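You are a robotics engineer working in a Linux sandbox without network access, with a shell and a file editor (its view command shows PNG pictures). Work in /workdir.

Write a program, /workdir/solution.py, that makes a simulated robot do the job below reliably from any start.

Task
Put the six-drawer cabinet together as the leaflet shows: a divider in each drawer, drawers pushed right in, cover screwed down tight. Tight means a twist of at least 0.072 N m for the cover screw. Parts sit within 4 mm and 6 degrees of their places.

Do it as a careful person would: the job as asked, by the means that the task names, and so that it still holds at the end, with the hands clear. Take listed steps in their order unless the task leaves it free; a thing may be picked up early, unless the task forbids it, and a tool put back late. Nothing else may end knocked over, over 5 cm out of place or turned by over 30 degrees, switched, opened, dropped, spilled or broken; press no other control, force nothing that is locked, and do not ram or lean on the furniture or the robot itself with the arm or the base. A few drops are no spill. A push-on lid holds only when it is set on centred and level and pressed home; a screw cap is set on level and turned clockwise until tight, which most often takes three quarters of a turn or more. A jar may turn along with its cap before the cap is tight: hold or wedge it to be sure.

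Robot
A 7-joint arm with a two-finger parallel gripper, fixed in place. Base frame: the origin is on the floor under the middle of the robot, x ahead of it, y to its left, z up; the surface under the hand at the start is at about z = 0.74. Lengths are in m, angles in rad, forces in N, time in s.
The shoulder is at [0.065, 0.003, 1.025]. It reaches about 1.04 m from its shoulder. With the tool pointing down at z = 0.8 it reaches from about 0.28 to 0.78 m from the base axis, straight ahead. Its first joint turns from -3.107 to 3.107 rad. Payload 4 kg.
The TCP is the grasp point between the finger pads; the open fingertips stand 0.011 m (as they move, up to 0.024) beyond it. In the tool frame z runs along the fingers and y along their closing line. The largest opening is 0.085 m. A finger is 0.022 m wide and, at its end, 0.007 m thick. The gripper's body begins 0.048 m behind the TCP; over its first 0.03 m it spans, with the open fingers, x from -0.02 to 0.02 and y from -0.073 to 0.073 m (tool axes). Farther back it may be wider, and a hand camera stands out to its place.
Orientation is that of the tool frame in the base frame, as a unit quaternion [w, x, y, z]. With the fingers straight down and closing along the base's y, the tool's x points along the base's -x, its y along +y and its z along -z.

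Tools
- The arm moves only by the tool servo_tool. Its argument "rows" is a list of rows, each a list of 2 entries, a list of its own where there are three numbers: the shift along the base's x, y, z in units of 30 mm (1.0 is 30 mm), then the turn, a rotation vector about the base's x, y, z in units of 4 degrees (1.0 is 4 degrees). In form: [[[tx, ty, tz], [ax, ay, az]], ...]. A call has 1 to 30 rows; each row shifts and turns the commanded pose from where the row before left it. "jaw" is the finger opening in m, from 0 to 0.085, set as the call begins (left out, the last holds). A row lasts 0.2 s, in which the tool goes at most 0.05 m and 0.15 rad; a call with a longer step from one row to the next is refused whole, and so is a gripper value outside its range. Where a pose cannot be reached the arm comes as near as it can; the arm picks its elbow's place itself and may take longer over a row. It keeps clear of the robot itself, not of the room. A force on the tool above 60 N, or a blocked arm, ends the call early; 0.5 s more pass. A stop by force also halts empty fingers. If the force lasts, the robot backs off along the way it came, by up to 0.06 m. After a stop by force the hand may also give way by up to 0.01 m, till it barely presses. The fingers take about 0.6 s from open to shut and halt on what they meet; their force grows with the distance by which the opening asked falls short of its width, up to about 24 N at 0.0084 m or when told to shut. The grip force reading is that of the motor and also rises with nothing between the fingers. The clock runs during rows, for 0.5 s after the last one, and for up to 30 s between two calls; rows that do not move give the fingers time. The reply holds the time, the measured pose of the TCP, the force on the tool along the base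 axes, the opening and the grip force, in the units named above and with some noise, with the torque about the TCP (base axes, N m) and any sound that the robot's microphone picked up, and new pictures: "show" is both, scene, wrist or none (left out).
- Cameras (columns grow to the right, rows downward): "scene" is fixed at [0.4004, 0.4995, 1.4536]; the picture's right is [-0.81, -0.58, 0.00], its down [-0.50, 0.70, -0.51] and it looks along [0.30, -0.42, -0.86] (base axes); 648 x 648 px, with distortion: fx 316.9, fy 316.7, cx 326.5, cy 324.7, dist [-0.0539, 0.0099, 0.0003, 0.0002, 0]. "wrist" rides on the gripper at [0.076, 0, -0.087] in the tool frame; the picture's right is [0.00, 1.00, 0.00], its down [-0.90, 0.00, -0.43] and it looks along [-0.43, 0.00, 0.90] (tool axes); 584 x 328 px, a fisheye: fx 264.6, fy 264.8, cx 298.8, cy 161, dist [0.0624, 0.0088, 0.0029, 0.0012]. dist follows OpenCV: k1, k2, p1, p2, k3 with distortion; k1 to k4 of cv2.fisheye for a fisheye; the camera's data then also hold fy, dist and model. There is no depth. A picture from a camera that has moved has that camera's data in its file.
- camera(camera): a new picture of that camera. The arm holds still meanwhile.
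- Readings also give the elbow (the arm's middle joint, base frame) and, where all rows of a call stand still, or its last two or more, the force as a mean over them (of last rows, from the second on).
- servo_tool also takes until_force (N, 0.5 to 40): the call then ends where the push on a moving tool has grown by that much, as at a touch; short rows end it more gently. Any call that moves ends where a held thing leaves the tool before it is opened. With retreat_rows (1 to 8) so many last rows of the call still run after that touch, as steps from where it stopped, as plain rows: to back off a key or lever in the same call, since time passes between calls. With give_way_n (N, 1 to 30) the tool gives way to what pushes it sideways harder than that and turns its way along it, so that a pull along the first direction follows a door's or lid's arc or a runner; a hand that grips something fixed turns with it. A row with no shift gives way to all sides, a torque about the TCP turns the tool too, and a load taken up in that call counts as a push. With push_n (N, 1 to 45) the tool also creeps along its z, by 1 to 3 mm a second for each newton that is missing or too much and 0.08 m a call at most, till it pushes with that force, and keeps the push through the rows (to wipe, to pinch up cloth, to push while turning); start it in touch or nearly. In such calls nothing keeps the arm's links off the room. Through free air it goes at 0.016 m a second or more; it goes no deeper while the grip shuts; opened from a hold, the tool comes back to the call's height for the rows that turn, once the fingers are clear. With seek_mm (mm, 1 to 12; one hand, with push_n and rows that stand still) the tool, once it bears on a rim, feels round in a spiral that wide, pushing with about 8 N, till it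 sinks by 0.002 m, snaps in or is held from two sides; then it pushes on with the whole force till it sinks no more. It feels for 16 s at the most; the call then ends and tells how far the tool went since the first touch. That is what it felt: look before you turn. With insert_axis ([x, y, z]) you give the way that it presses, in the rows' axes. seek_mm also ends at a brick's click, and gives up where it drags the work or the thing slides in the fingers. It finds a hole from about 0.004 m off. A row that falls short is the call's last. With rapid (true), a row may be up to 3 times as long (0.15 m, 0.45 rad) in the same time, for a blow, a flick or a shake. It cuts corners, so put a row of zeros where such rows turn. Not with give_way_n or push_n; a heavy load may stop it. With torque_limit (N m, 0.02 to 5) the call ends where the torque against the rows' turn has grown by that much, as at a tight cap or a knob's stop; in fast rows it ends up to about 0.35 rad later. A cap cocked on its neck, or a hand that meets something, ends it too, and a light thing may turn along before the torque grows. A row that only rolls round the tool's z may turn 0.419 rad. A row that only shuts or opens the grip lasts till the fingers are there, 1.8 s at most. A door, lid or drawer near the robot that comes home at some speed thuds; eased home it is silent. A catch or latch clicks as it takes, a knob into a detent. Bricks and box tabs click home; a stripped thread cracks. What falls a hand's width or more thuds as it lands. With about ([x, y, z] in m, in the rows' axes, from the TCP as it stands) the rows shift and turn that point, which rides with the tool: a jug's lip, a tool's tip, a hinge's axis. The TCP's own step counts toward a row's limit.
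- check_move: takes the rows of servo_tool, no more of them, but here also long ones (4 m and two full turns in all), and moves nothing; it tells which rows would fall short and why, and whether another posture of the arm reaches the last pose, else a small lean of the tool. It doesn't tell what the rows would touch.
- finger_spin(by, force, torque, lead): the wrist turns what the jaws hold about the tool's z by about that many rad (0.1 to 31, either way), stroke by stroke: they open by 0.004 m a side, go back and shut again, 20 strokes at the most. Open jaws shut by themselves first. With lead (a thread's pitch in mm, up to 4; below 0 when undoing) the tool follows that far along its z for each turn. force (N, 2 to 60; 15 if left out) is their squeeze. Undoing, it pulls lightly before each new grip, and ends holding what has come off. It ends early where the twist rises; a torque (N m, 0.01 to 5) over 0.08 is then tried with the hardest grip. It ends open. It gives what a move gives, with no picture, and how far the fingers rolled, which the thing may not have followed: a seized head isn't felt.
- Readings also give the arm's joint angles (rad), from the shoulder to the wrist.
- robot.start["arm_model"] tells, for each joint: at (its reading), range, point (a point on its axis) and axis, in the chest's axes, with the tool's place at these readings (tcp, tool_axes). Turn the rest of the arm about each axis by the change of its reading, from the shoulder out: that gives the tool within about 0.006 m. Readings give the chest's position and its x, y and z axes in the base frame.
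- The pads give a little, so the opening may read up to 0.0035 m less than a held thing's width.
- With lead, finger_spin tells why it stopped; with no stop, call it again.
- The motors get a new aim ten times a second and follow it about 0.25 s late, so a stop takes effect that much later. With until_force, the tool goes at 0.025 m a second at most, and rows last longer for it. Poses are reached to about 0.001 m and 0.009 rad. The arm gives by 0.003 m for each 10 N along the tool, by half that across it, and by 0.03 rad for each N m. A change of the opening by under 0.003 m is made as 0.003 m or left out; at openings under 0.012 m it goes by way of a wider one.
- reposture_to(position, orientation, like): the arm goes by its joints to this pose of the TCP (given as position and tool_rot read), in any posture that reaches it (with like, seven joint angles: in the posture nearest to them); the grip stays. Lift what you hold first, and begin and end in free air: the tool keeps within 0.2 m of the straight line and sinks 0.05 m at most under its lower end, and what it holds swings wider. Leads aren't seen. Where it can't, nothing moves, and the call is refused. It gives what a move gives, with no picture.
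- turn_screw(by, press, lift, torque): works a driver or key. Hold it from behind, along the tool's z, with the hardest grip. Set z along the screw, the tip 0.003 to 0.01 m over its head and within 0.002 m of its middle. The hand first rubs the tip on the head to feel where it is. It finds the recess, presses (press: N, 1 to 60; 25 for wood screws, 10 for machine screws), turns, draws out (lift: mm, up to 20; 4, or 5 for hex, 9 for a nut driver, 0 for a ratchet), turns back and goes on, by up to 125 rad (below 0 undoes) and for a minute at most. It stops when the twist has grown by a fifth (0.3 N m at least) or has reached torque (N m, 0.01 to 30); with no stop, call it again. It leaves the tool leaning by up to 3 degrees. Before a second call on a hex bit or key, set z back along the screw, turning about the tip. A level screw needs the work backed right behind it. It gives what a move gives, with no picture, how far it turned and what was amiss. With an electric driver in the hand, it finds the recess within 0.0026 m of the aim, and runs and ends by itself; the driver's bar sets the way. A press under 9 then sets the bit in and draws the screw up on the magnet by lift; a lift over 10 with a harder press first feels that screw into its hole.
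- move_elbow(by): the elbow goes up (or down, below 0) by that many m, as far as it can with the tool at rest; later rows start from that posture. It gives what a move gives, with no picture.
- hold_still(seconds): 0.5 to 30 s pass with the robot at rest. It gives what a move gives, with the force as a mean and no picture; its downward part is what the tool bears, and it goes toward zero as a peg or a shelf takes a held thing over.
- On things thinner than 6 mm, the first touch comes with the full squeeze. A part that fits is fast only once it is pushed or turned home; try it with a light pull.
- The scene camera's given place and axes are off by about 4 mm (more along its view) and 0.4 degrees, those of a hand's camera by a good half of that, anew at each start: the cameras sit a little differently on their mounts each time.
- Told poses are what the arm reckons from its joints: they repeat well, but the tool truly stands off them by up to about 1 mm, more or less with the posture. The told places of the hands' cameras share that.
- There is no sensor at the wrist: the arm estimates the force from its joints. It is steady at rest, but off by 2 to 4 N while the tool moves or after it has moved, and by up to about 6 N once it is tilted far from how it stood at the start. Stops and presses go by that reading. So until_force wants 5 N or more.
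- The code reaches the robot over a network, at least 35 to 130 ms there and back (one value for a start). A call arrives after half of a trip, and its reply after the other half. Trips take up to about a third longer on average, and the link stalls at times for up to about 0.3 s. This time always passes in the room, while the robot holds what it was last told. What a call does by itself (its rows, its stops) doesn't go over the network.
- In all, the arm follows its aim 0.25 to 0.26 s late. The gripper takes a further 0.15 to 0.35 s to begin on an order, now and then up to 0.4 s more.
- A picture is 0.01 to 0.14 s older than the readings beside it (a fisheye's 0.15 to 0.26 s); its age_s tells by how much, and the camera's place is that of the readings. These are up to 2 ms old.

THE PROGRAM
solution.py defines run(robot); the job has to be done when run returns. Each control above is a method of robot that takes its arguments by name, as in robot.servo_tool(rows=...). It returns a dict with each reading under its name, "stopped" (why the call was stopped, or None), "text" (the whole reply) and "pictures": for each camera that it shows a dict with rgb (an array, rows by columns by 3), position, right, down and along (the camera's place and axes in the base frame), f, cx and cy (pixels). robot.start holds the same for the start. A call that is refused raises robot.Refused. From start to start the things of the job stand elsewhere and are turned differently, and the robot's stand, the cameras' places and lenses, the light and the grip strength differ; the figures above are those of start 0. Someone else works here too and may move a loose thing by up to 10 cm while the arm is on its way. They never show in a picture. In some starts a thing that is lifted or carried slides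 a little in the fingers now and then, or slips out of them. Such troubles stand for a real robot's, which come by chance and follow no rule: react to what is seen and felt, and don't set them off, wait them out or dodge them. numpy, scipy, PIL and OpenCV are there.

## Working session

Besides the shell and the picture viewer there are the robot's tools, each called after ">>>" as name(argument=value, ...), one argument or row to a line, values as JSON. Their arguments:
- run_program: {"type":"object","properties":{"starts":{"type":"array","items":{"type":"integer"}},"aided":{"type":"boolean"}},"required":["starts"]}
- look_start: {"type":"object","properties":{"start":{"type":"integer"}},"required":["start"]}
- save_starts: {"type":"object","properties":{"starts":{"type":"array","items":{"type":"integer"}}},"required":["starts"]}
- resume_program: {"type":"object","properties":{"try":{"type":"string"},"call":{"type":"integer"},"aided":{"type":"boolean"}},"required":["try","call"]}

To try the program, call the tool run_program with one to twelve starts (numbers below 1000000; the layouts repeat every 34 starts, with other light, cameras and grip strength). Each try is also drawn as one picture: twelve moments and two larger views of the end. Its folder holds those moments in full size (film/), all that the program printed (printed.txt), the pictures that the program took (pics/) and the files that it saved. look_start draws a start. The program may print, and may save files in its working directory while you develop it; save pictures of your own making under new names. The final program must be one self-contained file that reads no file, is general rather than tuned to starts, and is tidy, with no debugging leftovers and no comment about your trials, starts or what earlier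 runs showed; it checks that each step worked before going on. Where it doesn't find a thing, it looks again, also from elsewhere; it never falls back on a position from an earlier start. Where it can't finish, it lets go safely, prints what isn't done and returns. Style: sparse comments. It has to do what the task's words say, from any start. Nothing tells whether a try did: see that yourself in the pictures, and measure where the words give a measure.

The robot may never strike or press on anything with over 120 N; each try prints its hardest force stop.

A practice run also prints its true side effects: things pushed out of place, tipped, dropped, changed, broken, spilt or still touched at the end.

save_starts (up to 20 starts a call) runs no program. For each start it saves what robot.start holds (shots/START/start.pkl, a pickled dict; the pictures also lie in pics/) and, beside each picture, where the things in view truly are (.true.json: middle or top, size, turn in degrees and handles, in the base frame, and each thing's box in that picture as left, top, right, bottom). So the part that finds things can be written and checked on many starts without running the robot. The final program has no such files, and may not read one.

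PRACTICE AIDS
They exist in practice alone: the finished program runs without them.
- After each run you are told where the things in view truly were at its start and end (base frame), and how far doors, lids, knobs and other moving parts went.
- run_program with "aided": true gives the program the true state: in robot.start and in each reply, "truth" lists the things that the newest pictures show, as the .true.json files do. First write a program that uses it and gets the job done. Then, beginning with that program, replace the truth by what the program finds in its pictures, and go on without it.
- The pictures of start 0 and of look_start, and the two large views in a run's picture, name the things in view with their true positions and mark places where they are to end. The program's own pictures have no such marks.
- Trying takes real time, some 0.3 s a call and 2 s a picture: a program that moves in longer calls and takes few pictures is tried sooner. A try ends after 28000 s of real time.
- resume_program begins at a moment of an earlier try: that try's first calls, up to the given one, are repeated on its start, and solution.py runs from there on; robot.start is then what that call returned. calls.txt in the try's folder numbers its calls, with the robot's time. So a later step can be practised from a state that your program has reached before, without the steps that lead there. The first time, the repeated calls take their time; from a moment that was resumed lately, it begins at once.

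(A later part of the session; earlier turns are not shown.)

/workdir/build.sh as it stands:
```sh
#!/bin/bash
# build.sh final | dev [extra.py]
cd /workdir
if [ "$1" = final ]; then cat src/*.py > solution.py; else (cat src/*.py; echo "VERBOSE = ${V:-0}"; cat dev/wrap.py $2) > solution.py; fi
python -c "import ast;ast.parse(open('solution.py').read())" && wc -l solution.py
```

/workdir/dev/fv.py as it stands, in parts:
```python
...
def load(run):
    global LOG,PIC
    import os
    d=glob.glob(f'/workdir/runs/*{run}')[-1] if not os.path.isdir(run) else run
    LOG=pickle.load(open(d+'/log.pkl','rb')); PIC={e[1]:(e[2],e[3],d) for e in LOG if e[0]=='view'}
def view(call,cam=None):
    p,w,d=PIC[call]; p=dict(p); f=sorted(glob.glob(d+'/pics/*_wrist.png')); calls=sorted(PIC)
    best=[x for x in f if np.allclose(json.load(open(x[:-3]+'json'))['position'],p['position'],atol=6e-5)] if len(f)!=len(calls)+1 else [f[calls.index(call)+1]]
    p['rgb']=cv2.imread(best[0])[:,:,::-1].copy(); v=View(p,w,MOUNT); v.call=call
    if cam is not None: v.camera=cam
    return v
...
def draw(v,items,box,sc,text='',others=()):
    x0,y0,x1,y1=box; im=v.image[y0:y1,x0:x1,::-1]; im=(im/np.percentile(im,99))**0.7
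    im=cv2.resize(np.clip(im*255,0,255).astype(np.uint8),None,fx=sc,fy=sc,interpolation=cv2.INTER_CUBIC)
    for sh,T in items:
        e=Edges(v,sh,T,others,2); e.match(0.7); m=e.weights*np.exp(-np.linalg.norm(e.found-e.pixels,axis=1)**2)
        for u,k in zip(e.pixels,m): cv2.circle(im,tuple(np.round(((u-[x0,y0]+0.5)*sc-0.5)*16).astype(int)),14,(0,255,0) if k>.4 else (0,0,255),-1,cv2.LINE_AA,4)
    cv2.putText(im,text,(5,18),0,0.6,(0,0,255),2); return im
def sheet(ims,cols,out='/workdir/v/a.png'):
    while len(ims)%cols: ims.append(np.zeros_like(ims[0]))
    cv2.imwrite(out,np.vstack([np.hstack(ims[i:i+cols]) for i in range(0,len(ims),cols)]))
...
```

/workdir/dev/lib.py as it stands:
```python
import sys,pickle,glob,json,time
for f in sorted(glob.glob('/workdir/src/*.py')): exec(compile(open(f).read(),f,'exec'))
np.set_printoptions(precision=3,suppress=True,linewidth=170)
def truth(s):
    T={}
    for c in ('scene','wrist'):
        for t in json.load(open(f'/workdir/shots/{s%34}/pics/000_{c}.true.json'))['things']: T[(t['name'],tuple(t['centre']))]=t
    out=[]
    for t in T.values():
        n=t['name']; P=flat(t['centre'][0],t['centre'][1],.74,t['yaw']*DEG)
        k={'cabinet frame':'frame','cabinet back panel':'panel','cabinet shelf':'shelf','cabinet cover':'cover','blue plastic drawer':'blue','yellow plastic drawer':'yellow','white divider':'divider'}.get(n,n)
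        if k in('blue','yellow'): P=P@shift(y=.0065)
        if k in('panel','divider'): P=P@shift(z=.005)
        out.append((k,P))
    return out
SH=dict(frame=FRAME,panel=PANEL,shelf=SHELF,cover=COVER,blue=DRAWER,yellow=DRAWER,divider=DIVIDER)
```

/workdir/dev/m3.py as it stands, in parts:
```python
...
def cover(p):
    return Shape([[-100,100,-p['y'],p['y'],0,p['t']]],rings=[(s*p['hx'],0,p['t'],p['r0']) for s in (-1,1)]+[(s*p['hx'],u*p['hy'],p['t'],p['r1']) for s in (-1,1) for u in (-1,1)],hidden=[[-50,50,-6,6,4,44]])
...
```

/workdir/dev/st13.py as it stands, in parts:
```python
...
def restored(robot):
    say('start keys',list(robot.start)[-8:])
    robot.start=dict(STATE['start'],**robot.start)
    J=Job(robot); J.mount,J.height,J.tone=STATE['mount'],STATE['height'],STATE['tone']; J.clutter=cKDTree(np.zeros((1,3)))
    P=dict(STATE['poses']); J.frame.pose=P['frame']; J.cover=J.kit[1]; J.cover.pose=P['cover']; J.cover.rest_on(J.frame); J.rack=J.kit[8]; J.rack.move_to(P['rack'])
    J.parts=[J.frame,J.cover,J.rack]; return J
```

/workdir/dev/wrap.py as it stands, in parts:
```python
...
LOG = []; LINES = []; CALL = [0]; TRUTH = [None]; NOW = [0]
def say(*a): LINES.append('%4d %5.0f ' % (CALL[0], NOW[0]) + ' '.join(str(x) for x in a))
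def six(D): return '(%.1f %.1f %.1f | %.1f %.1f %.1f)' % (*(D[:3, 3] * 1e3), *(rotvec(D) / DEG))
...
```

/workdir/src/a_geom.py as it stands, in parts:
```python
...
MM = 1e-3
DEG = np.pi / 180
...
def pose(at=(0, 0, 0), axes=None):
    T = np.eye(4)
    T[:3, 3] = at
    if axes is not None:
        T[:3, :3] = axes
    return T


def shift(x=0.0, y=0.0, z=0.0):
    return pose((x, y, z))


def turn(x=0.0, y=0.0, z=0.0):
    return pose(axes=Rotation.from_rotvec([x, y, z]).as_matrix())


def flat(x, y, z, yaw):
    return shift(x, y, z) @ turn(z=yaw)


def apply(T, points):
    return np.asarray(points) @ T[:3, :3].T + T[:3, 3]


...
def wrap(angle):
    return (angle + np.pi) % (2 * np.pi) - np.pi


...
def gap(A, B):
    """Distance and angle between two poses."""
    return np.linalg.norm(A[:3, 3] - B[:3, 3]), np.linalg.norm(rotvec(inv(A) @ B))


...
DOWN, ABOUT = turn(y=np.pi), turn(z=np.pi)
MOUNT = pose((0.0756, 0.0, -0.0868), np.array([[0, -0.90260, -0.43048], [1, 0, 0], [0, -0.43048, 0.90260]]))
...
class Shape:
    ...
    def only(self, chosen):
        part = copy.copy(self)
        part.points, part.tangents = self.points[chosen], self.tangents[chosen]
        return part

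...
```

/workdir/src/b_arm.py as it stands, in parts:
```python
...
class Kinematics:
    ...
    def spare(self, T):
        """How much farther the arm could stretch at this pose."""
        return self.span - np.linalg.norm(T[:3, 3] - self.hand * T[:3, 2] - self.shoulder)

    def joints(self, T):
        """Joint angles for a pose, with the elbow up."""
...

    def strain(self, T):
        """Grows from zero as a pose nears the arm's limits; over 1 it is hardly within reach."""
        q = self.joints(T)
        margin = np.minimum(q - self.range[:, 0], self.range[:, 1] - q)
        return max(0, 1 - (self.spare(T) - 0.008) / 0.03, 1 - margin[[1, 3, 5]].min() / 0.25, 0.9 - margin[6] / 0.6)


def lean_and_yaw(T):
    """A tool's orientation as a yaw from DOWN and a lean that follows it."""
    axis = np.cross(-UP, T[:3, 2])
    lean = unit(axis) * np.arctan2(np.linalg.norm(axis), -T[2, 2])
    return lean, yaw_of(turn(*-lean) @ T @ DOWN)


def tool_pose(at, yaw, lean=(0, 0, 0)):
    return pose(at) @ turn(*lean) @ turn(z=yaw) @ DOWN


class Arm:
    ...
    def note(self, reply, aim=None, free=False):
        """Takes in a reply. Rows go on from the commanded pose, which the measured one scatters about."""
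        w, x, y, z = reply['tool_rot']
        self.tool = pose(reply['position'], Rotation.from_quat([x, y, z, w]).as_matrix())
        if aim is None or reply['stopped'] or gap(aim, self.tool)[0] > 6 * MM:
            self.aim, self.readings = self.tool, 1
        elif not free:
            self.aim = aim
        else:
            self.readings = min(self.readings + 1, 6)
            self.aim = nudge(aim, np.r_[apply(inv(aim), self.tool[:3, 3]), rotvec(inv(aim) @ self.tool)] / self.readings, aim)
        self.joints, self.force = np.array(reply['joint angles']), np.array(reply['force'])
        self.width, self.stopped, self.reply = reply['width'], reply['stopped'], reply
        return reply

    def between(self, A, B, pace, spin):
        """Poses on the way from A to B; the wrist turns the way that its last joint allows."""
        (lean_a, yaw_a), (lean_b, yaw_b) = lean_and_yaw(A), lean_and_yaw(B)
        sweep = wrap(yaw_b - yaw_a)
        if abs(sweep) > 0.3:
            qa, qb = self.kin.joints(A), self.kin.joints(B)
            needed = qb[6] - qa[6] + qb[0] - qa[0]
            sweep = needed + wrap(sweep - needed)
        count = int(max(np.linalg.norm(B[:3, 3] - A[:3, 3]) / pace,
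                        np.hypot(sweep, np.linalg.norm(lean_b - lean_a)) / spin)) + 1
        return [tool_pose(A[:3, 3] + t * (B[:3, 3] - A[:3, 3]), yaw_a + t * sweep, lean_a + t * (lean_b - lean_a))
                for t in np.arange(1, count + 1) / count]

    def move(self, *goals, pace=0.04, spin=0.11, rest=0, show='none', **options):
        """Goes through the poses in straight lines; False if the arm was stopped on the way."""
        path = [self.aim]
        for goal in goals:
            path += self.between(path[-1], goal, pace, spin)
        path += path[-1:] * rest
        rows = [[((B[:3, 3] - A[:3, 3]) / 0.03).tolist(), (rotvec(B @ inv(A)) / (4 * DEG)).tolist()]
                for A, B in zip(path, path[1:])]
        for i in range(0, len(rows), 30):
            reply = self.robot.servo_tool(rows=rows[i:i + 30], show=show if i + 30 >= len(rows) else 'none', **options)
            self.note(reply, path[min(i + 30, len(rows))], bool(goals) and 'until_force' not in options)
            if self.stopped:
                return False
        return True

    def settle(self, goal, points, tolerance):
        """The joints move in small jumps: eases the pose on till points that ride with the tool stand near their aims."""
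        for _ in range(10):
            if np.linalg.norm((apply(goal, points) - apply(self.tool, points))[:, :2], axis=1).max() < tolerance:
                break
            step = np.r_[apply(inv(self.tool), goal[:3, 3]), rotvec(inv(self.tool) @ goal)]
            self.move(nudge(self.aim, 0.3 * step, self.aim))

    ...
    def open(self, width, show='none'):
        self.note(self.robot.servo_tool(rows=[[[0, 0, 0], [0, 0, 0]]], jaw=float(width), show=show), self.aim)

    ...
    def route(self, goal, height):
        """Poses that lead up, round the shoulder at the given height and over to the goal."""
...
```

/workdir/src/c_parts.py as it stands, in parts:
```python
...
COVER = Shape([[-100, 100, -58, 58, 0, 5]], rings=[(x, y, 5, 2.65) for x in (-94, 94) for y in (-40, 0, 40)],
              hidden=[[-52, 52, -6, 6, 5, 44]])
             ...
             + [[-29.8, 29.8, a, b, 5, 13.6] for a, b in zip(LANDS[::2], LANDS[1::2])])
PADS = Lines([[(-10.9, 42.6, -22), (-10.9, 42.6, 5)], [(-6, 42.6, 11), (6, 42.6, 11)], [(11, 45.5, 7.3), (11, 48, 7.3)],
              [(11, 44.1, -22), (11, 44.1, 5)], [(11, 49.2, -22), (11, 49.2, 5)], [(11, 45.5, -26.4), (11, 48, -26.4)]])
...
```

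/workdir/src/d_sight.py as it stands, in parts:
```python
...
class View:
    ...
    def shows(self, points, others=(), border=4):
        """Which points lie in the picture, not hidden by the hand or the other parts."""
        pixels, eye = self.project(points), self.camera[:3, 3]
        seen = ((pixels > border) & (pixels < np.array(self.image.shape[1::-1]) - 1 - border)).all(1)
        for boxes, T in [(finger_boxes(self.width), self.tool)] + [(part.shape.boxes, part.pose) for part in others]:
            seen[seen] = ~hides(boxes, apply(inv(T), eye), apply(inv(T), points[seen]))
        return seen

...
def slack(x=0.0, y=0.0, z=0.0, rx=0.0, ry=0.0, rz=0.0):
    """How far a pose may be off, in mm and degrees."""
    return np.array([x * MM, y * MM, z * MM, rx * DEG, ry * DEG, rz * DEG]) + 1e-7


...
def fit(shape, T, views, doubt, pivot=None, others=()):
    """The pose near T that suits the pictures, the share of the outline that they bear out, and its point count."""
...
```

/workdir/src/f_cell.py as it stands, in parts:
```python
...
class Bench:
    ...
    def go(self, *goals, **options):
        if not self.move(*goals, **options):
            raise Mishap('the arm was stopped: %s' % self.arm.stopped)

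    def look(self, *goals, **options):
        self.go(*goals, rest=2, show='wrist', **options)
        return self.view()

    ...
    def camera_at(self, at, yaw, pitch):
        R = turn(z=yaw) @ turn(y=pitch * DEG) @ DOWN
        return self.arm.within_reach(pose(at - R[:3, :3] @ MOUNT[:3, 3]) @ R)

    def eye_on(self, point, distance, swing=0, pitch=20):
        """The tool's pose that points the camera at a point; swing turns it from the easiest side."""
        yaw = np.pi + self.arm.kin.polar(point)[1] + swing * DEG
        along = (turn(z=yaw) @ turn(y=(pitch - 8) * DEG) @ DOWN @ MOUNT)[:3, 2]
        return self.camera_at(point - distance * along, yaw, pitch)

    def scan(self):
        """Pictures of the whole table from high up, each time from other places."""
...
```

```bash
cd /workdir && sed -i 's/^PADS = Lines/SCREW = Turned([(2.1, 0, 13.5), (4.15, 13.5, 17.5)])\nPADS = Lines/' src/c_parts.py && python dev/fv.py 014_start0 4 3 250,140,350,260 16 23 31 c6 c7 c13
```

```text
(no output)
```

View /workdir/v/a.png

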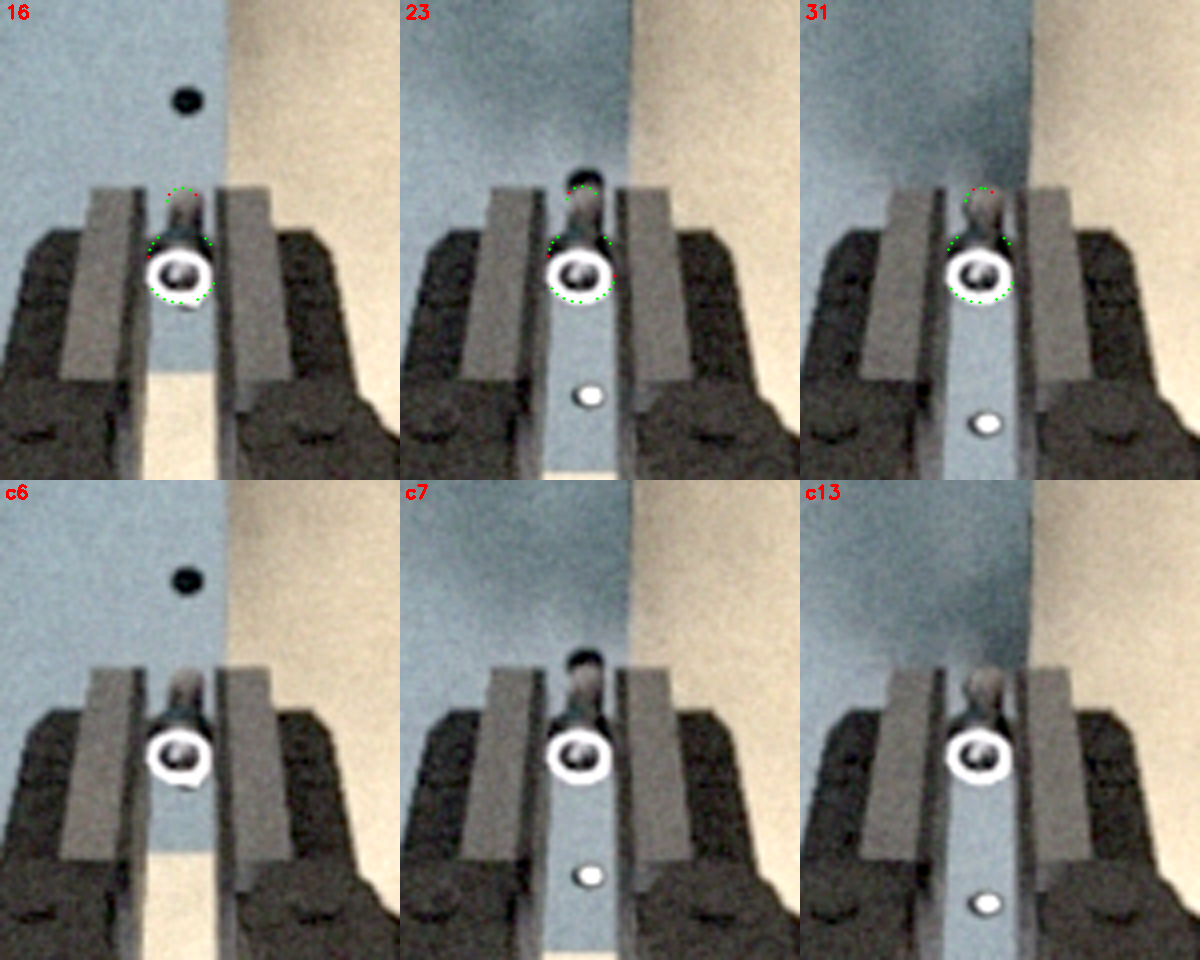

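```bash
cd /workdir && cat > dev/q7.py <<'E'
exec(open('/workdir/dev/fv.py').read())
load('013_start0'); st=pickle.load(open('/workdir/runs/013_start0/state.pkl','rb')); P=dict(st['poses']); H=st['height']
def vs(calls):
    V=[view(c) for c in calls]
    for v in V: v.camera=v.tool@st['mount']
    return V
print(sorted(PIC))
V=[v for v in vs([c for c in sorted(PIC) if c>=40]) if v.shows(apply(P['cover'],COVER.corners)).sum()>=2]
V0=vs([c for c in sorted(PIC) if c<30])
load('014_start0'); V+=vs([6,7,13]); print([v.call for v in V])
TOP=COVER.only(COVER.points[:,2]>.0049); BOT=COVER.only(COVER.points[:,2]<.0001)
for n,sh in (('top',TOP),('bot',BOT)):
    T,s,c=fit(sh,P['cover'],V,slack(1,1,4,rz=1)); print(n,(inv(P['frame'])@T)[:3,3]*1e3,s,c)
T0=flat(.439,-.235,H,-90*DEG); V0=[v for v in V0 if v.shows(apply(T0,COVER.corners)).sum()>=4]
for n,sh in (('top',TOP),('bot',BOT)):
    T,s,c=fit(sh,T0,V0,slack(2,2,4,rz=1)); print(n,len(V0),(T[2,3]-H)*1e3,s,c)
sheet([draw(v,[(COVER,P['cover'])],(0,0,584,328),1.3,str(v.call)) for v in V[:6]],2)
E
python dev/q7.py; python - <<'E'
import json
for c in ('scene',):
  for t in json.load(open(f'/workdir/shots/0/pics/000_{c}.true.json'))['things']:
    if 'cover' in t['name'] or 'frame' in t['name'] or 'screw' in t['name']: print(t)
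E
```

```text
[2, 3, 4, 5, 6, 7, 8, 9, 10, 11, 12, 13, 14, 15, 17, 20, 22, 23, 36, 38, 40, 41, 42, 43, 44, 45, 46, 47, 48]
[40, 6, 7, 13]
top [ 0.122  0.48  88.073] 0.7544469734857054 967.0
bot [-0.     0.018 88.081] 0.8422642061591673 237.0
top 7 0.9086618098400612 0.7133480024915322 1527.0
bot 7 1.2971844485724082 0.5334996869974489 550.0
{'name': 'cabinet frame', 'centre': [0.574, 0.001, 0.786], 'size': [0.2, 0.116, 0.092], 'yaw': -119.0, 'tilt': 0, 'foot_top_z': [0.74, 0.832], 'box': [339, 254, 430, 331]}
{'name': 'cabinet cover', 'centre': [0.439, -0.235, 0.762], 'size': [0.2, 0.116, 0.044], 'yaw': -90.0, 'tilt': 0, 'foot_top_z': [0.74, 0.784], 'box': [428, 241, 491, 302]}
```

```bash
cd /workdir && cat > dev/m7.py <<'E'
def MAIN(robot):
    J=restored(robot); A=J.arm
    def tell(n): say(n,six(inv(J.cover.pose@shift(.094,0,.005))@A.tool@DOWN),'F',A.force.round(1).tolist(),'w%.1f'%(A.width*1e3),'q7 %.2f'%A.joints[6],A.reply.get('torque'))
    tell('start')
    A.note(robot.servo_tool(rows=[[[0,0,0],[0,0,0]]]*4,push_n=6,show='wrist')); J.view(); tell('pushed')
    for i in range(4):
        A.note(robot.finger_spin(by=12,lead=.7,torque=.08)); tell('spun'); LINES.append(A.reply['text'][:600]); J.look()
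E
V=1 ./build.sh dev "dev/st13.py dev/m7.py"
```

```text
1260 solution.py
```

>>> resume_program(
  try="014_start0",
  call=13,
)

```text
start 0: the program ran to its end; ended at 61 s after 9 calls; force stops 0; side effects: none; picture: runs/015_start0/film.png
truly, at the start (base frame, m): cabinet frame middle [0.574, 0.001, 0.786], turned -119.0 degrees; cabinet back panel middle [0.552, -0.225, 0.78], turned -92.0 degrees; cabinet shelf middle [0.641, -0.222, 0.758], turned -89.0 degrees; blue plastic drawer middle [0.432, 0.274, 0.756], turned -82.0 degrees; white divider middle [0.461, 0.172, 0.758], turned -86.0 degrees; blue plastic drawer middle [0.498, 0.492, 0.756], turned 124.0 degrees; white divider middle [0.494, 0.175, 0.758], turned -86.0 degrees; blue plastic drawer middle [0.632, 0.348, 0.756], turned -98.0 degrees; white divider middle [0.528, 0.177, 0.758], turned -86.0 degrees; yellow plastic drawer middle [0.456, 0.377, 0.756], turned -81.0 degrees; white divider middle [0.562, 0.179, 0.758], turned -86.0 degrees; yellow plastic drawer middle [0.602, 0.269, 0.756], turned -88.0 degrees; white divider middle [0.596, 0.182, 0.758], turned -86.0 degrees; yellow plastic drawer middle [0.668, 0.521, 0.756], turned 130.0 degrees; white divider middle [0.63, 0.184, 0.758], turned -86.0 degrees; cabinet cover middle [0.439, -0.235, 0.762], turned -90.0 degrees
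truly, at the end (base frame, m): cabinet frame middle [0.574, 0.001, 0.786], turned -119.0 degrees; cabinet back panel middle [0.552, -0.225, 0.78], turned -92.0 degrees; cabinet shelf middle [0.641, -0.222, 0.758], turned -89.0 degrees; blue plastic drawer middle [0.432, 0.274, 0.756], turned -82.0 degrees; white divider middle [0.461, 0.172, 0.758], turned -86.0 degrees; blue plastic drawer middle [0.498, 0.492, 0.756], turned 124.0 degrees; white divider middle [0.494, 0.175, 0.758], turned -86.0 degrees; blue plastic drawer middle [0.632, 0.348, 0.756], turned -98.0 degrees; white divider middle [0.528, 0.177, 0.758], turned -86.0 degrees; yellow plastic drawer middle [0.456, 0.377, 0.756], turned -81.0 degrees; white divider middle [0.562, 0.179, 0.758], turned -86.0 degrees; yellow plastic drawer middle [0.602, 0.269, 0.756], turned -88.0 degrees; white divider middle [0.596, 0.182, 0.758], turned -86.0 degrees; yellow plastic drawer middle [0.668, 0.521, 0.756], turned 130.0 degrees; white divider middle [0.63, 0.184, 0.758], turned -86.0 degrees; cabinet cover middle [0.439, -0.235, 0.762], turned -90.0 degrees
```

```bash
cd /workdir && cut -c1-420 runs/015_start0/log.txt | grep -vE '^(time|position|tool_rot|force|torque|width|grasp|joint|elbow|chest)'; head -3 runs/015_start0/calls.txt
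```

```text
   0     0 start keys ['grasp_force', 'joint angles', 'elbow', "joints allow a turn about the tool's z of", 'chest position', 'chest axes', 'pictures', 'arm_model']
   0     0 start (-94.2 7.8 110.9 | 22.2 18.1 -99.3) F [0.5, -1.1, 1.4] w85.1 q7 -1.22 [0.23, 0.36, -0.02]
   1    47 pushed (-93.9 10.4 105.1 | 22.2 17.9 -99.5) F [0.1, -0.8, 1.8] w85.1 q7 -1.22 [0.15, 0.24, -0.14]
   2    50   ! finger_spin the jaws are shut, and hold nothing fingers rolled: 0.0|strokes: 0|stopped: the jaws are shut, and hold nothing
   2    50 spun (-94.0 10.4 105.2 | 22.2 17.9 -99.5) F [0.1, -0.8, 1.8] w0.0 q7 -1.22 [0.15, 0.23, -0.14]
mean force: [0.19, -0.83, 1.83]
fingers rolled: 0.0
strokes: 0
stopped: the jaws are shut, and hold nothing
   4    53   ! finger_spin the jaws are shut, and hold nothing fingers rolled: 0.0|strokes: 0|stopped: the jaws are shut, and hold nothing
   4    53 spun (-94.0 10.4 105.2 | 22.2 17.9 -99.5) F [0.2, -0.8, 1.9] w0.0 q7 -1.22 [0.16, 0.25, -0.15]
mean force: [0.22, -0.85, 1.85]
fingers rolled: 0.0
strokes: 0
stopped: the jaws are shut, and hold nothing
   6    56   ! finger_spin the jaws are shut, and hold nothing fingers rolled: 0.0|strokes: 0|stopped: the jaws are shut, and hold nothing
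   6    56 spun (-94.0 10.4 105.2 | 22.2 17.9 -99.5) F [0.3, -0.9, 1.9] w0.0 q7 -1.22 [0.17, 0.27, -0.15]
mean force: [0.22, -0.84, 1.86]
fingers rolled: 0.0
strokes: 0
stopped: the jaws are shut, and hold nothing
   8    60   ! finger_spin the jaws are shut, and hold nothing fingers rolled: 0.0|strokes: 0|stopped: the jaws are shut, and hold nothing
   8    60 spun (-94.0 10.4 105.2 | 22.2 17.9 -99.5) F [0.3, -0.8, 1.9] w0.0 q7 -1.22 [0.15, 0.25, -0.15]
mean force: [0.22, -0.84, 1.89]
fingers rolled: 0.0
strokes: 0
stopped: the jaws are shut, and hold nothing
   9    60 cpu 0
1 8.0 s reposture_to
2 9.2 s servo_tool
3 11.5 s servo_tool
```

>>> resume_program(
  try="014_start0",
  call=61,
)

```text
start 0: the program ran to its end; ended at 216 s after 9 calls; force stops 0; side effects: none; picture: runs/016_start0/film.png
truly, at the start (base frame, m): cabinet frame middle [0.574, 0.001, 0.786], turned -119.0 degrees; cabinet back panel middle [0.552, -0.225, 0.78], turned -92.0 degrees; cabinet shelf middle [0.641, -0.222, 0.758], turned -89.0 degrees; blue plastic drawer middle [0.432, 0.274, 0.756], turned -82.0 degrees; white divider middle [0.461, 0.172, 0.758], turned -86.0 degrees; blue plastic drawer middle [0.498, 0.492, 0.756], turned 124.0 degrees; white divider middle [0.494, 0.175, 0.758], turned -86.0 degrees; blue plastic drawer middle [0.632, 0.348, 0.756], turned -98.0 degrees; white divider middle [0.528, 0.177, 0.758], turned -86.0 degrees; yellow plastic drawer middle [0.456, 0.377, 0.756], turned -81.0 degrees; white divider middle [0.562, 0.179, 0.758], turned -86.0 degrees; yellow plastic drawer middle [0.602, 0.269, 0.756], turned -88.0 degrees; white divider middle [0.596, 0.182, 0.758], turned -86.0 degrees; yellow plastic drawer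 middle [0.668, 0.521, 0.756], turned 130.0 degrees; white divider middle [0.63, 0.184, 0.758], turned -86.0 degrees; cabinet cover middle [0.439, -0.235, 0.762], turned -90.0 degrees
truly, at the end (base frame, m): cabinet frame middle [0.574, 0.001, 0.786], turned -119.0 degrees; cabinet back panel middle [0.552, -0.225, 0.78], turned -92.0 degrees; cabinet shelf middle [0.641, -0.222, 0.758], turned -89.0 degrees; blue plastic drawer middle [0.432, 0.274, 0.756], turned -82.0 degrees; white divider middle [0.461, 0.172, 0.758], turned -86.0 degrees; blue plastic drawer middle [0.498, 0.492, 0.756], turned 124.0 degrees; white divider middle [0.494, 0.175, 0.758], turned -86.0 degrees; blue plastic drawer middle [0.632, 0.348, 0.756], turned -98.0 degrees; white divider middle [0.528, 0.177, 0.758], turned -86.0 degrees; yellow plastic drawer middle [0.456, 0.377, 0.756], turned -81.0 degrees; white divider middle [0.562, 0.179, 0.758], turned -86.0 degrees; yellow plastic drawer middle [0.602, 0.269, 0.756], turned -88.0 degrees; white divider middle [0.596, 0.182, 0.758], turned -86.0 degrees; yellow plastic drawer middle [0.668, 0.521, 0.756], turned 130.0 degrees; white divider middle [0.63, 0.184, 0.758], turned -86.0 degrees; cabinet cover middle [0.574, 0.001, 0.848], turned 61.0 degrees
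```

```bash
cd /workdir && cut -c1-420 runs/016_start0/log.txt | grep -E '^ +[0-9]'; tail -2 runs/014_start0/calls.txt
```

```text
   0     0 start keys ['grasp_force', 'joint angles', 'elbow', "joints allow a turn about the tool's z of", 'chest position', 'chest axes', 'pictures', 'arm_model']
   0     0 start (0.0 1.7 35.7 | 0.1 -0.5 -89.7) F [0.0, 0.8, 0.9] w9.3 q7 -0.58 [-0.21, 0.18, -0.17]
   1   171 pushed (0.0 1.7 35.7 | 0.1 -0.5 -89.7) F [-1.3, 1.0, 6.6] w9.3 q7 -0.58 [-0.2, 0.23, -0.17]
   2   205   ! finger_spin the grip shut on nothing heard: thud|fingers rolled: 6.458|strokes: 3|stopped: the grip shut on nothing
   2   205 spun (1.5 2.2 33.2 | 0.3 -0.8 -99.9) F [0.1, 0.7, 1.3] w0.0 q7 -0.44 [-0.19, 0.14, -0.11]
   4   209   ! finger_spin the jaws are shut, and hold nothing fingers rolled: 0.0|strokes: 0|stopped: the jaws are shut, and hold nothing
   4   209 spun (1.5 2.2 33.2 | 0.3 -0.8 -99.9) F [0.1, 0.6, 1.2] w0.0 q7 -0.44 [-0.18, 0.13, -0.11]
   6   212   ! finger_spin the jaws are shut, and hold nothing fingers rolled: 0.0|strokes: 0|stopped: the jaws are shut, and hold nothing
   6   212 spun (1.5 2.2 33.2 | 0.3 -0.8 -99.9) F [0.1, 0.8, 1.2] w0.0 q7 -0.44 [-0.2, 0.12, -0.11]
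   8   215   ! finger_spin the jaws are shut, and hold nothing fingers rolled: 0.0|strokes: 0|stopped: the jaws are shut, and hold nothing
   8   215 spun (1.5 2.2 33.2 | 0.3 -0.8 -99.9) F [0.1, 0.7, 1.2] w0.0 q7 -0.44 [-0.2, 0.14, -0.11]
   9   216 cpu 0
60 168.2 s servo_tool
61 169.2 s servo_tool
```

```bash
cd /workdir && ls runs/016_start0 runs/016_start0/film runs/016_start0/pics | head -50; python dev/fv.py 016_start0 3 2 200,100,400,260 c1 c3
```

```text
runs/016_start0:
calls.txt
film
film.png
log.pkl
log.txt
pics
printed.txt
solution.py

runs/016_start0/film:
00_139s.png
01_139s.png
02_150s.png
03_150s.png
04_161s.png
05_161s.png
06_169s.png
07_169s.png
08_205s.png
09_205s.png
10_216s.png
11_216s.png

runs/016_start0/pics:
082_wrist.json
082_wrist.png
084_wrist.json
084_wrist.png
087_wrist.json
087_wrist.png
089_wrist.json
089_wrist.png
091_wrist.json
091_wrist.png
093_wrist.json
093_wrist.png
```

View /workdir/runs/016_start0/film.png

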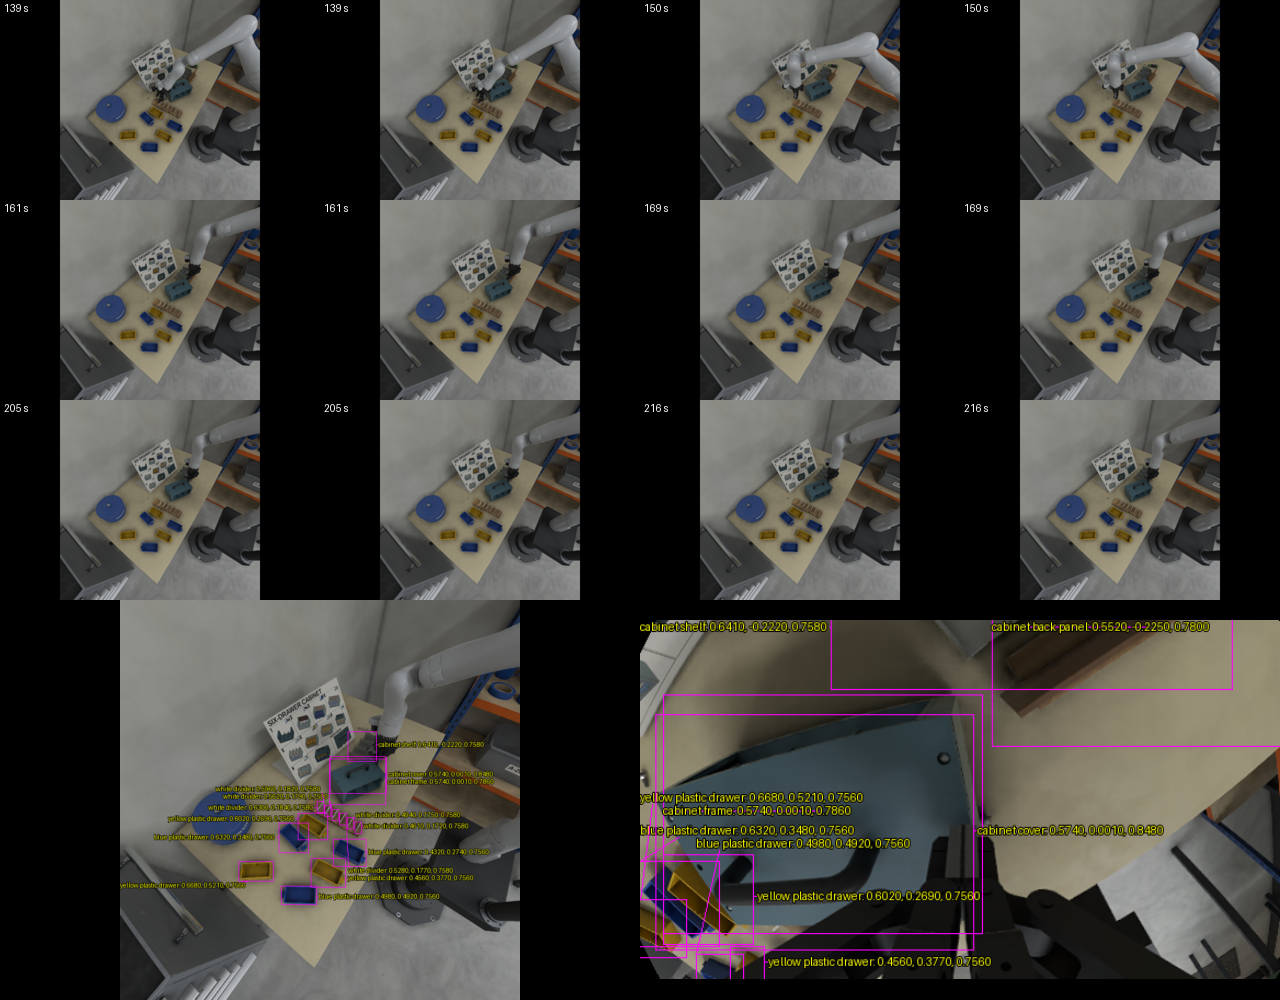

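```bash
cd /workdir && cat > dev/m7.py <<'E'
def MAIN(robot):
    J=restored(robot); A=J.arm; T0=A.tool.copy(); C=pose(axes=J.cover.pose[:3,:3])
    def tell(n): say(n,(C[:3,:3].T@(A.tool[:3,3]-T0[:3,3])*1e3).round(2).tolist(),'F',A.force.round(1).tolist(),'w%.1f'%(A.width*1e3))
    for x,y in ((0,8),(0,-8),(0,0),(0,1),(0,-1),(1,0),(-1,0),(0,2),(0,-2),(-2,0),(0,3),(0,0)):
        J.go(shift(z=T0[2,3]+.005-A.aim[2,3])@A.aim)
        g=C@shift(x*MM,y*MM,.004)@inv(C)@T0; J.go(g); A.settle(g,np.array([[0,0,.036]]),.3*MM)
        J.move(shift(z=-.012)@A.aim,pace=.001,until_force=6)
        A.note(robot.servo_tool(rows=[[[0,0,0],[0,0,0]]]*4,push_n=6)); tell((x,y))
    A.note(robot.servo_tool(rows=[[[0,0,0],[0,0,0]]]*4,push_n=10,seek_mm=2,show='wrist')); J.view(); tell('seek')
E
./build.sh dev "dev/st13.py dev/m7.py"
```

```text
1262 solution.py
```

>>> resume_program(
  try="014_start0",
  call=61,
)

```text
start 0: the program ran to its end; ended at 281 s after 92 calls; force stops 0; side effects: six cover is still touched; six screw is still touched; picture: runs/017_start0/film.png
truly, at the start (base frame, m): cabinet frame middle [0.574, 0.001, 0.786], turned -119.0 degrees; cabinet back panel middle [0.552, -0.225, 0.78], turned -92.0 degrees; cabinet shelf middle [0.641, -0.222, 0.758], turned -89.0 degrees; blue plastic drawer middle [0.432, 0.274, 0.756], turned -82.0 degrees; white divider middle [0.461, 0.172, 0.758], turned -86.0 degrees; blue plastic drawer middle [0.498, 0.492, 0.756], turned 124.0 degrees; white divider middle [0.494, 0.175, 0.758], turned -86.0 degrees; blue plastic drawer middle [0.632, 0.348, 0.756], turned -98.0 degrees; white divider middle [0.528, 0.177, 0.758], turned -86.0 degrees; yellow plastic drawer middle [0.456, 0.377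, 0.756], turned -81.0 degrees; white divider middle [0.562, 0.179, 0.758], turned -86.0 degrees; yellow plastic drawer middle [0.602, 0.269, 0.756], turned -88.0 degrees; white divider middle [0.596, 0.182, 0.758], turned -86.0 degrees; yellow plastic drawer middle [0.668, 0.521, 0.756], turned 130.0 degrees; white divider middle [0.63, 0.184, 0.758], turned -86.0 degrees; cabinet cover middle [0.439, -0.235, 0.762], turned -90.0 degrees
truly, at the end (base frame, m): cabinet frame middle [0.572, -0.001, 0.786], turned -120.0 degrees; cabinet back panel middle [0.552, -0.225, 0.78], turned -92.0 degrees; cabinet shelf middle [0.641, -0.222, 0.758], turned -89.0 degrees; blue plastic drawer middle [0.432, 0.274, 0.756], turned -82.0 degrees; white divider middle [0.461, 0.172, 0.758], turned -86.0 degrees; blue plastic drawer middle [0.498, 0.492, 0.756], turned 124.0 degrees; white divider middle [0.494, 0.175, 0.758], turned -86.0 degrees; blue plastic drawer middle [0.632, 0.348, 0.756], turned -98.0 degrees; white divider middle [0.528, 0.177, 0.758], turned -86.0 degrees; yellow plastic drawer middle [0.456, 0.377, 0.756], turned -81.0 degrees; white divider middle [0.562, 0.179, 0.758], turned -86.0 degrees; yellow plastic drawer middle [0.602, 0.269, 0.756], turned -88.0 degrees; white divider middle [0.596, 0.182, 0.758], turned -86.0 degrees; yellow plastic drawer middle [0.668, 0.521, 0.756], turned 130.0 degrees; white divider middle [0.63, 0.184, 0.758], turned -86.0 degrees; cabinet cover middle [0.572, -0.001, 0.848], turned 60.0 degrees
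```

```bash
cd /workdir && cut -c1-420 runs/017_start0/log.txt | grep -vE 'settle|as much as was asked'
```

```text
   0     0 start keys ['grasp_force', 'joint angles', 'elbow', "joints allow a turn about the tool's z of", 'chest position', 'chest axes', 'pictures', 'arm_model']
  14   183 (0, 8) [0.19, 7.61, -0.1] F [-1.1, 0.5, 6.3] w9.3
  28   197 (0, -8) [-0.97, -8.27, 0.0] F [-1.2, 0.9, 7.3] w9.3
  36   206 (0, 0) [0.01, -0.22, -0.3] F [-1.3, 0.8, 6.5] w9.3
  46   216 (0, 1) [-0.42, 1.82, -0.1] F [-1.9, 0.5, 5.3] w9.3
  50   222 (0, -1) [0.49, -1.33, -10.1] F [-1.0, 1.2, 6.3] w9.0
  60   233 (1, 0) [1.02, 0.21, -1.1] F [-2.1, 0.1, 5.2] w9.3
  64   238 (-1, 0) [-0.94, 0.06, -0.9] F [-1.7, -0.5, 5.8] w9.0
  68   244 (0, 2) [-0.2, 1.83, -1.1] F [-2.5, -0.3, 5.7] w9.0
  72   250 (0, -2) [1.27, -1.7, -11.6] F [-1.6, -2.0, 6.7] w9.0
  76   256 (-2, 0) [-2.53, 0.67, -2.0] F [-1.0, 2.4, 6.2] w9.0
  87   268 (0, 3) [0.48, 3.1, -2.0] F [-1.0, 0.6, 5.4] w9.0
  91   273 (0, 0) [0.16, 0.54, -1.9] F [-1.0, -0.2, 5.3] w9.0
  92   281   ! servo_tool stopped in row 4: it sank and bears again, or is held from two sides; the commanded pose is now the measured o the tool went since the first touch: [-0.006, 0.0001, -0.0096]|stopped in row 4: it sank and bears again, or is held from two sides; the commanded pose is now the measured one
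  92   281 seek [2.8, -4.74, -11.5] F [0.6, -0.3, 2.3] w9.0
  92   281 cpu 0
```

```bash
cd /workdir && grep -h -A3 'HELD.*DRAWER\|fit.*DIVIDER' runs/011_start0/log.txt | grep -o ' w[0-9.]* ' | sort | uniq -c | sort -rn | head -12; cat > dev/m7.py <<'E'
def MAIN(robot):
    J=restored(robot); A=J.arm; H=J.cover.pose@shift(.094,0,.005)
    def tell(n): say(n,six(inv(H)@A.tool@DOWN),'F',A.force.round(1).tolist(),'w%.1f'%(A.width*1e3),'q7 %.2f'%A.joints[6],A.reply.get('torque'))
    tell('start'); T0=A.tool.copy(); J.go(shift(z=.0015)@A.aim); A.open(.02,'wrist'); J.view()
    v=J.look(shift(z=.03)@A.aim,pace=.01,jaw=.04)
    for d,sw,pi in ((.14,-60,35),(.14,0,40),(.14,60,35)):
        v=J.look(*J.route(J.eye_on(H[:3,3],d,sw,pi))); LOG.append(('cam',v.call,v.camera))
    g=tool_pose(H[:3,3]+[0,0,.0255],lean_and_yaw(T0)[1])
    J.go(*J.route(shift(z=.02)@g),jaw=.02); J.go(g,pace=.005); A.settle(g,np.array([[0,0,.024]]),.3*MM); J.look(); tell('at')
    for i in range(3):
        A.note(robot.finger_spin(by=12,lead=.7,torque=.08)); tell('spun'); J.look()
        if 'nothing' in (A.stopped or ''): break
E
./build.sh dev "dev/st13.py dev/m7.py"
```

```text
     58  w2.9 
     12  w17.9 
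     12  w14.7 
1265 solution.py
```

>>> resume_program(
  try="017_start0",
  call=111,
)

```text
start 0: the program ran to its end; ended at 270 s after 27 calls; force stops 0; side effects: none; picture: runs/018_start0/film.png
truly, at the start (base frame, m): cabinet frame middle [0.574, 0.001, 0.786], turned -119.0 degrees; cabinet back panel middle [0.552, -0.225, 0.78], turned -92.0 degrees; cabinet shelf middle [0.641, -0.222, 0.758], turned -89.0 degrees; blue plastic drawer middle [0.432, 0.274, 0.756], turned -82.0 degrees; white divider middle [0.461, 0.172, 0.758], turned -86.0 degrees; blue plastic drawer middle [0.498, 0.492, 0.756], turned 124.0 degrees; white divider middle [0.494, 0.175, 0.758], turned -86.0 degrees; blue plastic drawer middle [0.632, 0.348, 0.756], turned -98.0 degrees; white divider middle [0.528, 0.177, 0.758], turned -86.0 degrees; yellow plastic drawer middle [0.456, 0.377, 0.756], turned -81.0 degrees; white divider middle [0.562, 0.179, 0.758], turned -86.0 degrees; yellow plastic drawer middle [0.602, 0.269, 0.756], turned -88.0 degrees; white divider middle [0.596, 0.182, 0.758], turned -86.0 degrees; yellow plastic drawer middle [0.668, 0.521, 0.756], turned 130.0 degrees; white divider middle [0.63, 0.184, 0.758], turned -86.0 degrees; cabinet cover middle [0.439, -0.235, 0.762], turned -90.0 degrees
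truly, at the end (base frame, m): cabinet frame middle [0.574, 0.001, 0.786], turned -118.0 degrees; cabinet back panel middle [0.552, -0.225, 0.78], turned -92.0 degrees; cabinet shelf middle [0.641, -0.222, 0.758], turned -89.0 degrees; blue plastic drawer middle [0.432, 0.274, 0.756], turned -82.0 degrees; white divider middle [0.461, 0.172, 0.758], turned -86.0 degrees; blue plastic drawer middle [0.498, 0.492, 0.756], turned 124.0 degrees; white divider middle [0.494, 0.175, 0.758], turned -86.0 degrees; blue plastic drawer middle [0.632, 0.348, 0.756], turned -98.0 degrees; white divider middle [0.528, 0.177, 0.758], turned -86.0 degrees; yellow plastic drawer middle [0.456, 0.377, 0.756], turned -81.0 degrees; white divider middle [0.562, 0.179, 0.758], turned -86.0 degrees; yellow plastic drawer middle [0.602, 0.269, 0.756], turned -88.0 degrees; white divider middle [0.596, 0.182, 0.758], turned -86.0 degrees; yellow plastic drawer middle [0.668, 0.521, 0.756], turned 130.0 degrees; white divider middle [0.63, 0.184, 0.758], turned -86.0 degrees; cabinet cover middle [0.574, 0.001, 0.848], turned 62.0 degrees
```

```bash
cd /workdir && cut -c1-420 runs/018_start0/log.txt | grep -vE 'as much as was asked'
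```

```text
   0     0 start keys ['grasp_force', 'joint angles', 'elbow', "joints allow a turn about the tool's z of", 'chest position', 'chest axes', 'pictures', 'arm_model']
   0     0 start (0.6 0.7 25.5 | 0.1 -0.5 -89.7) F [-1.0, 1.2, 6.3] w9.0 q7 -0.57 [-0.13, 0.14, -0.23]
   7   248   ! servo_tool  out of reach, approached as far as the arm can: row 16 (row 16: joint 7 at its end (1 is at the shoulder); short by 0.0 m and 0.07 rad)
   8   249   ! servo_tool  out of reach, approached as far as the arm can: row 1 (row 1: joint 7 at its end (1 is at the shoulder); short by 0.001 m and 0.087 rad)
   9   250   ! servo_tool  out of reach, approached as far as the arm can: row 2 (row 2: joint 6, 7 at its end (1 is at the shoulder); short by 0.002 m and 0.087 rad)
  10   251   ! servo_tool  out of reach, approached as far as the arm can: row 1 (row 1: joint 7 at its end (1 is at the shoulder); short by 0.004 m and 0.087 rad)
  11   252   ! servo_tool  out of reach, approached as far as the arm can: row 1 (row 1: joint 6, 7 at its end (1 is at the shoulder); short by 0.005 m and 0.087 rad)
  12   253   ! servo_tool  out of reach, approached as far as the arm can: row 1 (row 1: joint 7 at its end (1 is at the shoulder); short by 0.004 m and 0.087 rad)
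  13   254   ! servo_tool  out of reach, approached as far as the arm can: row 1 (row 1: joint 6, 7 at its end (1 is at the shoulder); short by 0.005 m and 0.087 rad)
  14   254   ! servo_tool  out of reach, approached as far as the arm can: row 1 (row 1: joint 7 at its end (1 is at the shoulder); short by 0.005 m and 0.087 rad)
  15   255   ! servo_tool  out of reach, approached as far as the arm can: row 1 (row 1: joint 6, 7 at its end (1 is at the shoulder); short by 0.005 m and 0.087 rad)
  16   256   ! servo_tool  out of reach, approached as far as the arm can: row 1 (row 1: joint 7 at its end (1 is at the shoulder); short by 0.005 m and 0.087 rad)
  17   257   ! servo_tool  out of reach, approached as far as the arm can: row 1 (row 1: joint 6, 7 at its end (1 is at the shoulder); short by 0.005 m and 0.087 rad)
  18   258   ! servo_tool  out of reach, approached as far as the arm can: row 1 (row 1: joint 6, 7 at its end (1 is at the shoulder); short by 0.005 m and 0.087 rad)
  19   259   ! servo_tool  out of reach, approached as far as the arm can: row 1 (row 1: joint 6, 7 at its end (1 is at the shoulder); short by 0.005 m and 0.087 rad)
  20   260   ! servo_tool  out of reach, approached as far as the arm can: row 1 (row 1: joint 6, 7 at its end (1 is at the shoulder); short by 0.005 m and 0.087 rad)
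  20   260    settle 3.01 -> 10.62 in 10
  21   261 at (9.1 -18.3 121.5 | 37.3 -25.8 165.4) F [-0.6, -0.1, -0.5] w19.5 q7 3.06 [-0.2, -0.02, -0.21]
  22   263   ! finger_spin the jaws are shut, and hold nothing fingers rolled: 0.0|strokes: 0|stopped: the jaws are shut, and hold nothing
  22   263 spun (9.1 -18.3 121.5 | 37.3 -25.8 165.4) F [-0.8, -0.1, -0.5] w0.0 q7 3.06 [-0.2, -0.04, -0.21]
  24   266   ! finger_spin the jaws are shut, and hold nothing fingers rolled: 0.0|strokes: 0|stopped: the jaws are shut, and hold nothing
  24   266 spun (9.1 -18.3 121.5 | 37.3 -25.8 165.4) F [-0.7, -0.1, -0.5] w0.0 q7 3.06 [-0.19, -0.03, -0.2]
  26   269   ! finger_spin the jaws are shut, and hold nothing fingers rolled: 0.0|strokes: 0|stopped: the jaws are shut, and hold nothing
  26   269 spun (9.1 -18.3 121.5 | 37.3 -25.8 165.4) F [-0.7, -0.1, -0.5] w0.0 q7 3.06 [-0.19, -0.04, -0.2]
  27   270 cpu 0
```

```bash
cd /workdir && python - <<'E'
import re
p='src/b_arm.py'; s=open(p).read()
s=s.replace("""        return max(0, 1 - (self.spare(T) - 0.008) / 0.03, 1 - margin[[1, 3, 5]].min() / 0.25, 0.9 - margin[6] / 0.6)
""","""        return max(0, 1 - (self.spare(T) - 0.008) / 0.03, 1 - margin[[1, 3, 5]].min() / 0.25, 1.1 - margin[6] / 0.6,
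                   1.5 - q[5] / 0.35, (abs(q[4]) - 1.4) / 0.6)
""")
s=s.replace("""            qa, qb = self.kin.joints(A), self.kin.joints(B)
            needed = qb[6] - qa[6] + qb[0] - qa[0]
            sweep = needed + wrap(sweep - needed)
""","""            needed = self.kin.winding(B) - self.kin.winding(A)
            sweep = needed + wrap(sweep - needed)
""")
s=s.replace("""    def strain(self, T):""","""    def winding(self, T):
        \"\"\"How far the tool is turned about its own axis, counted on beyond a half turn.\"\"\"
        q = self.joints(T)
        back = np.pi * np.round(q[4] / np.pi) * (q[5] < 0.5)
        return q[0] + (q[4] - back) * np.cos(q[5]) + wrap(q[6] + back)

    def strain(self, T):""")
s=s.replace("""            self.note(reply, path[min(i + 30, len(rows))], bool(goals) and 'until_force' not in options)
            if self.stopped:
                return False
""","""            end = path[min(i + 30, len(rows))]
            self.note(reply, end, bool(goals) and 'until_force' not in options)
            if not self.stopped and (gap(end, self.tool)[0] > 8 * MM or gap(end, self.tool)[1] > 4 * DEG):
                self.stopped = 'it fell short'
            if self.stopped:
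                return False
""")
s=s.replace("if aim is None or reply['stopped'] or gap(aim, self.tool)[0] > 6 * MM:","if aim is None or reply['stopped'] or gap(aim, self.tool)[0] > 6 * MM or gap(aim, self.tool)[1] > 3 * DEG:")
open(p,'w').write(s)
p='src/f_cell.py'; s=open(p).read()
s=s.replace("""        along = (turn(z=yaw) @ turn(y=(pitch - 8) * DEG) @ DOWN @ MOUNT)[:3, 2]
        return self.camera_at(point - distance * along, yaw, pitch)
""","""        along = (turn(z=yaw) @ turn(y=(pitch - 8) * DEG) @ DOWN @ MOUNT)[:3, 2]
        T = self.camera_at(point - distance * along, yaw, pitch)
        return T if pitch <= 0 or self.arm.kin.strain(T) < 0.9 else self.eye_on(point, distance, swing, pitch - 5)
""")
open(p,'w').write(s)
E
cat > dev/q8.py <<'E'
exec(open('/workdir/dev/lib.py').read())
K=Kinematics(pickle.load(open('/workdir/shots/0/start.pkl','rb'))); print(K.range[:,1],K.hand,K.span)
# camera-on-top tilted poses; heading = direction the fingers point, relative to outward
for r in (.35,.45,.55,.65,.72):
    row=[]
    for h in range(0,181,15):
        T=pose((r+.06,0,.755))@turn(z=np.pi+h*DEG)@turn(y=60*DEG)@DOWN; q=K.joints(T)
        row.append('%3.1f'%min(9.9,max(K.strain(T),K.strain(shift(z=.06)@T))))
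    print(r,' '.join(row))
for h in range(0,181,30):
    T=pose((.61,0,.755))@turn(z=np.pi+h*DEG)@turn(y=60*DEG)@DOWN; print(h,T[:3,2],T[:3,0],K.joints(T),round(K.winding(T),2),round(wrap(lean_and_yaw(T)[1]-np.pi),2))
E
python dev/q8.py; sed -i 's/((.14,-60,35),(.14,0,40),(.14,60,35))/((.14,-60,30),(.14,0,20),(.14,60,30))/' dev/m7.py; ./build.sh dev "dev/st13.py dev/m7.py"
```

```text
[3.054 2.199 3.054 2.531 3.054 2.042 3.054] 0.309501179319428 0.7353361570868016
0.35 5.1 2.7 1.7 0.9 1.2 1.2 0.9 0.8 0.8 0.8 0.9 1.1 1.2
0.45 2.9 2.0 1.4 1.2 1.1 0.8 0.6 0.5 0.5 0.6 1.3 1.8 2.1
0.55 2.9 2.2 1.4 1.0 0.6 0.4 0.2 0.1 1.2 2.5 3.5 4.1 4.3
0.65 2.9 2.1 1.3 0.5 0.1 0.0 0.5 2.5 4.3 5.7 6.7 7.4 7.6
0.72 2.9 2.1 1.2 0.4 0.0 0.4 2.6 4.7 6.5 8.0 9.0 9.7 9.9
0 [ 0.866 -0.    -0.5  ] [ 0.5   -0.     0.866] [0.    1.118 0.    2.336 3.141 1.359 3.141] 3.8 0.0
30 [ 0.75   0.433 -0.5  ] [0.433 0.25  0.866] [-0.399  1.081  0.     2.145 -2.255  1.099 -3.066] -4.49 0.52
60 [ 0.433  0.75  -0.5  ] [0.25  0.433 0.866] [-0.509  1.119  0.     1.707 -1.407  1.071  2.78 ] 1.6 1.05
90 [ 0.     0.866 -0.5  ] [0.    0.5   0.866] [-0.453  1.281  0.     1.136 -0.902  1.447  2.497] 1.93 1.57
120 [-0.433  0.75  -0.5  ] [-0.25   0.433  0.866] [-0.327  1.64   0.     0.209 -0.714  2.082  2.328] 2.35 2.09
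150 [-0.75   0.433 -0.5  ] [-0.433  0.25   0.866] [-0.17   1.701  0.     0.033 -0.448  2.375  2.626] 2.78 2.62
180 [-0.866  0.    -0.5  ] [-0.5    0.     0.866] [ 0.     1.696  0.     0.033 -0.     2.459  3.141] 3.14 3.14
1275 solution.py
```

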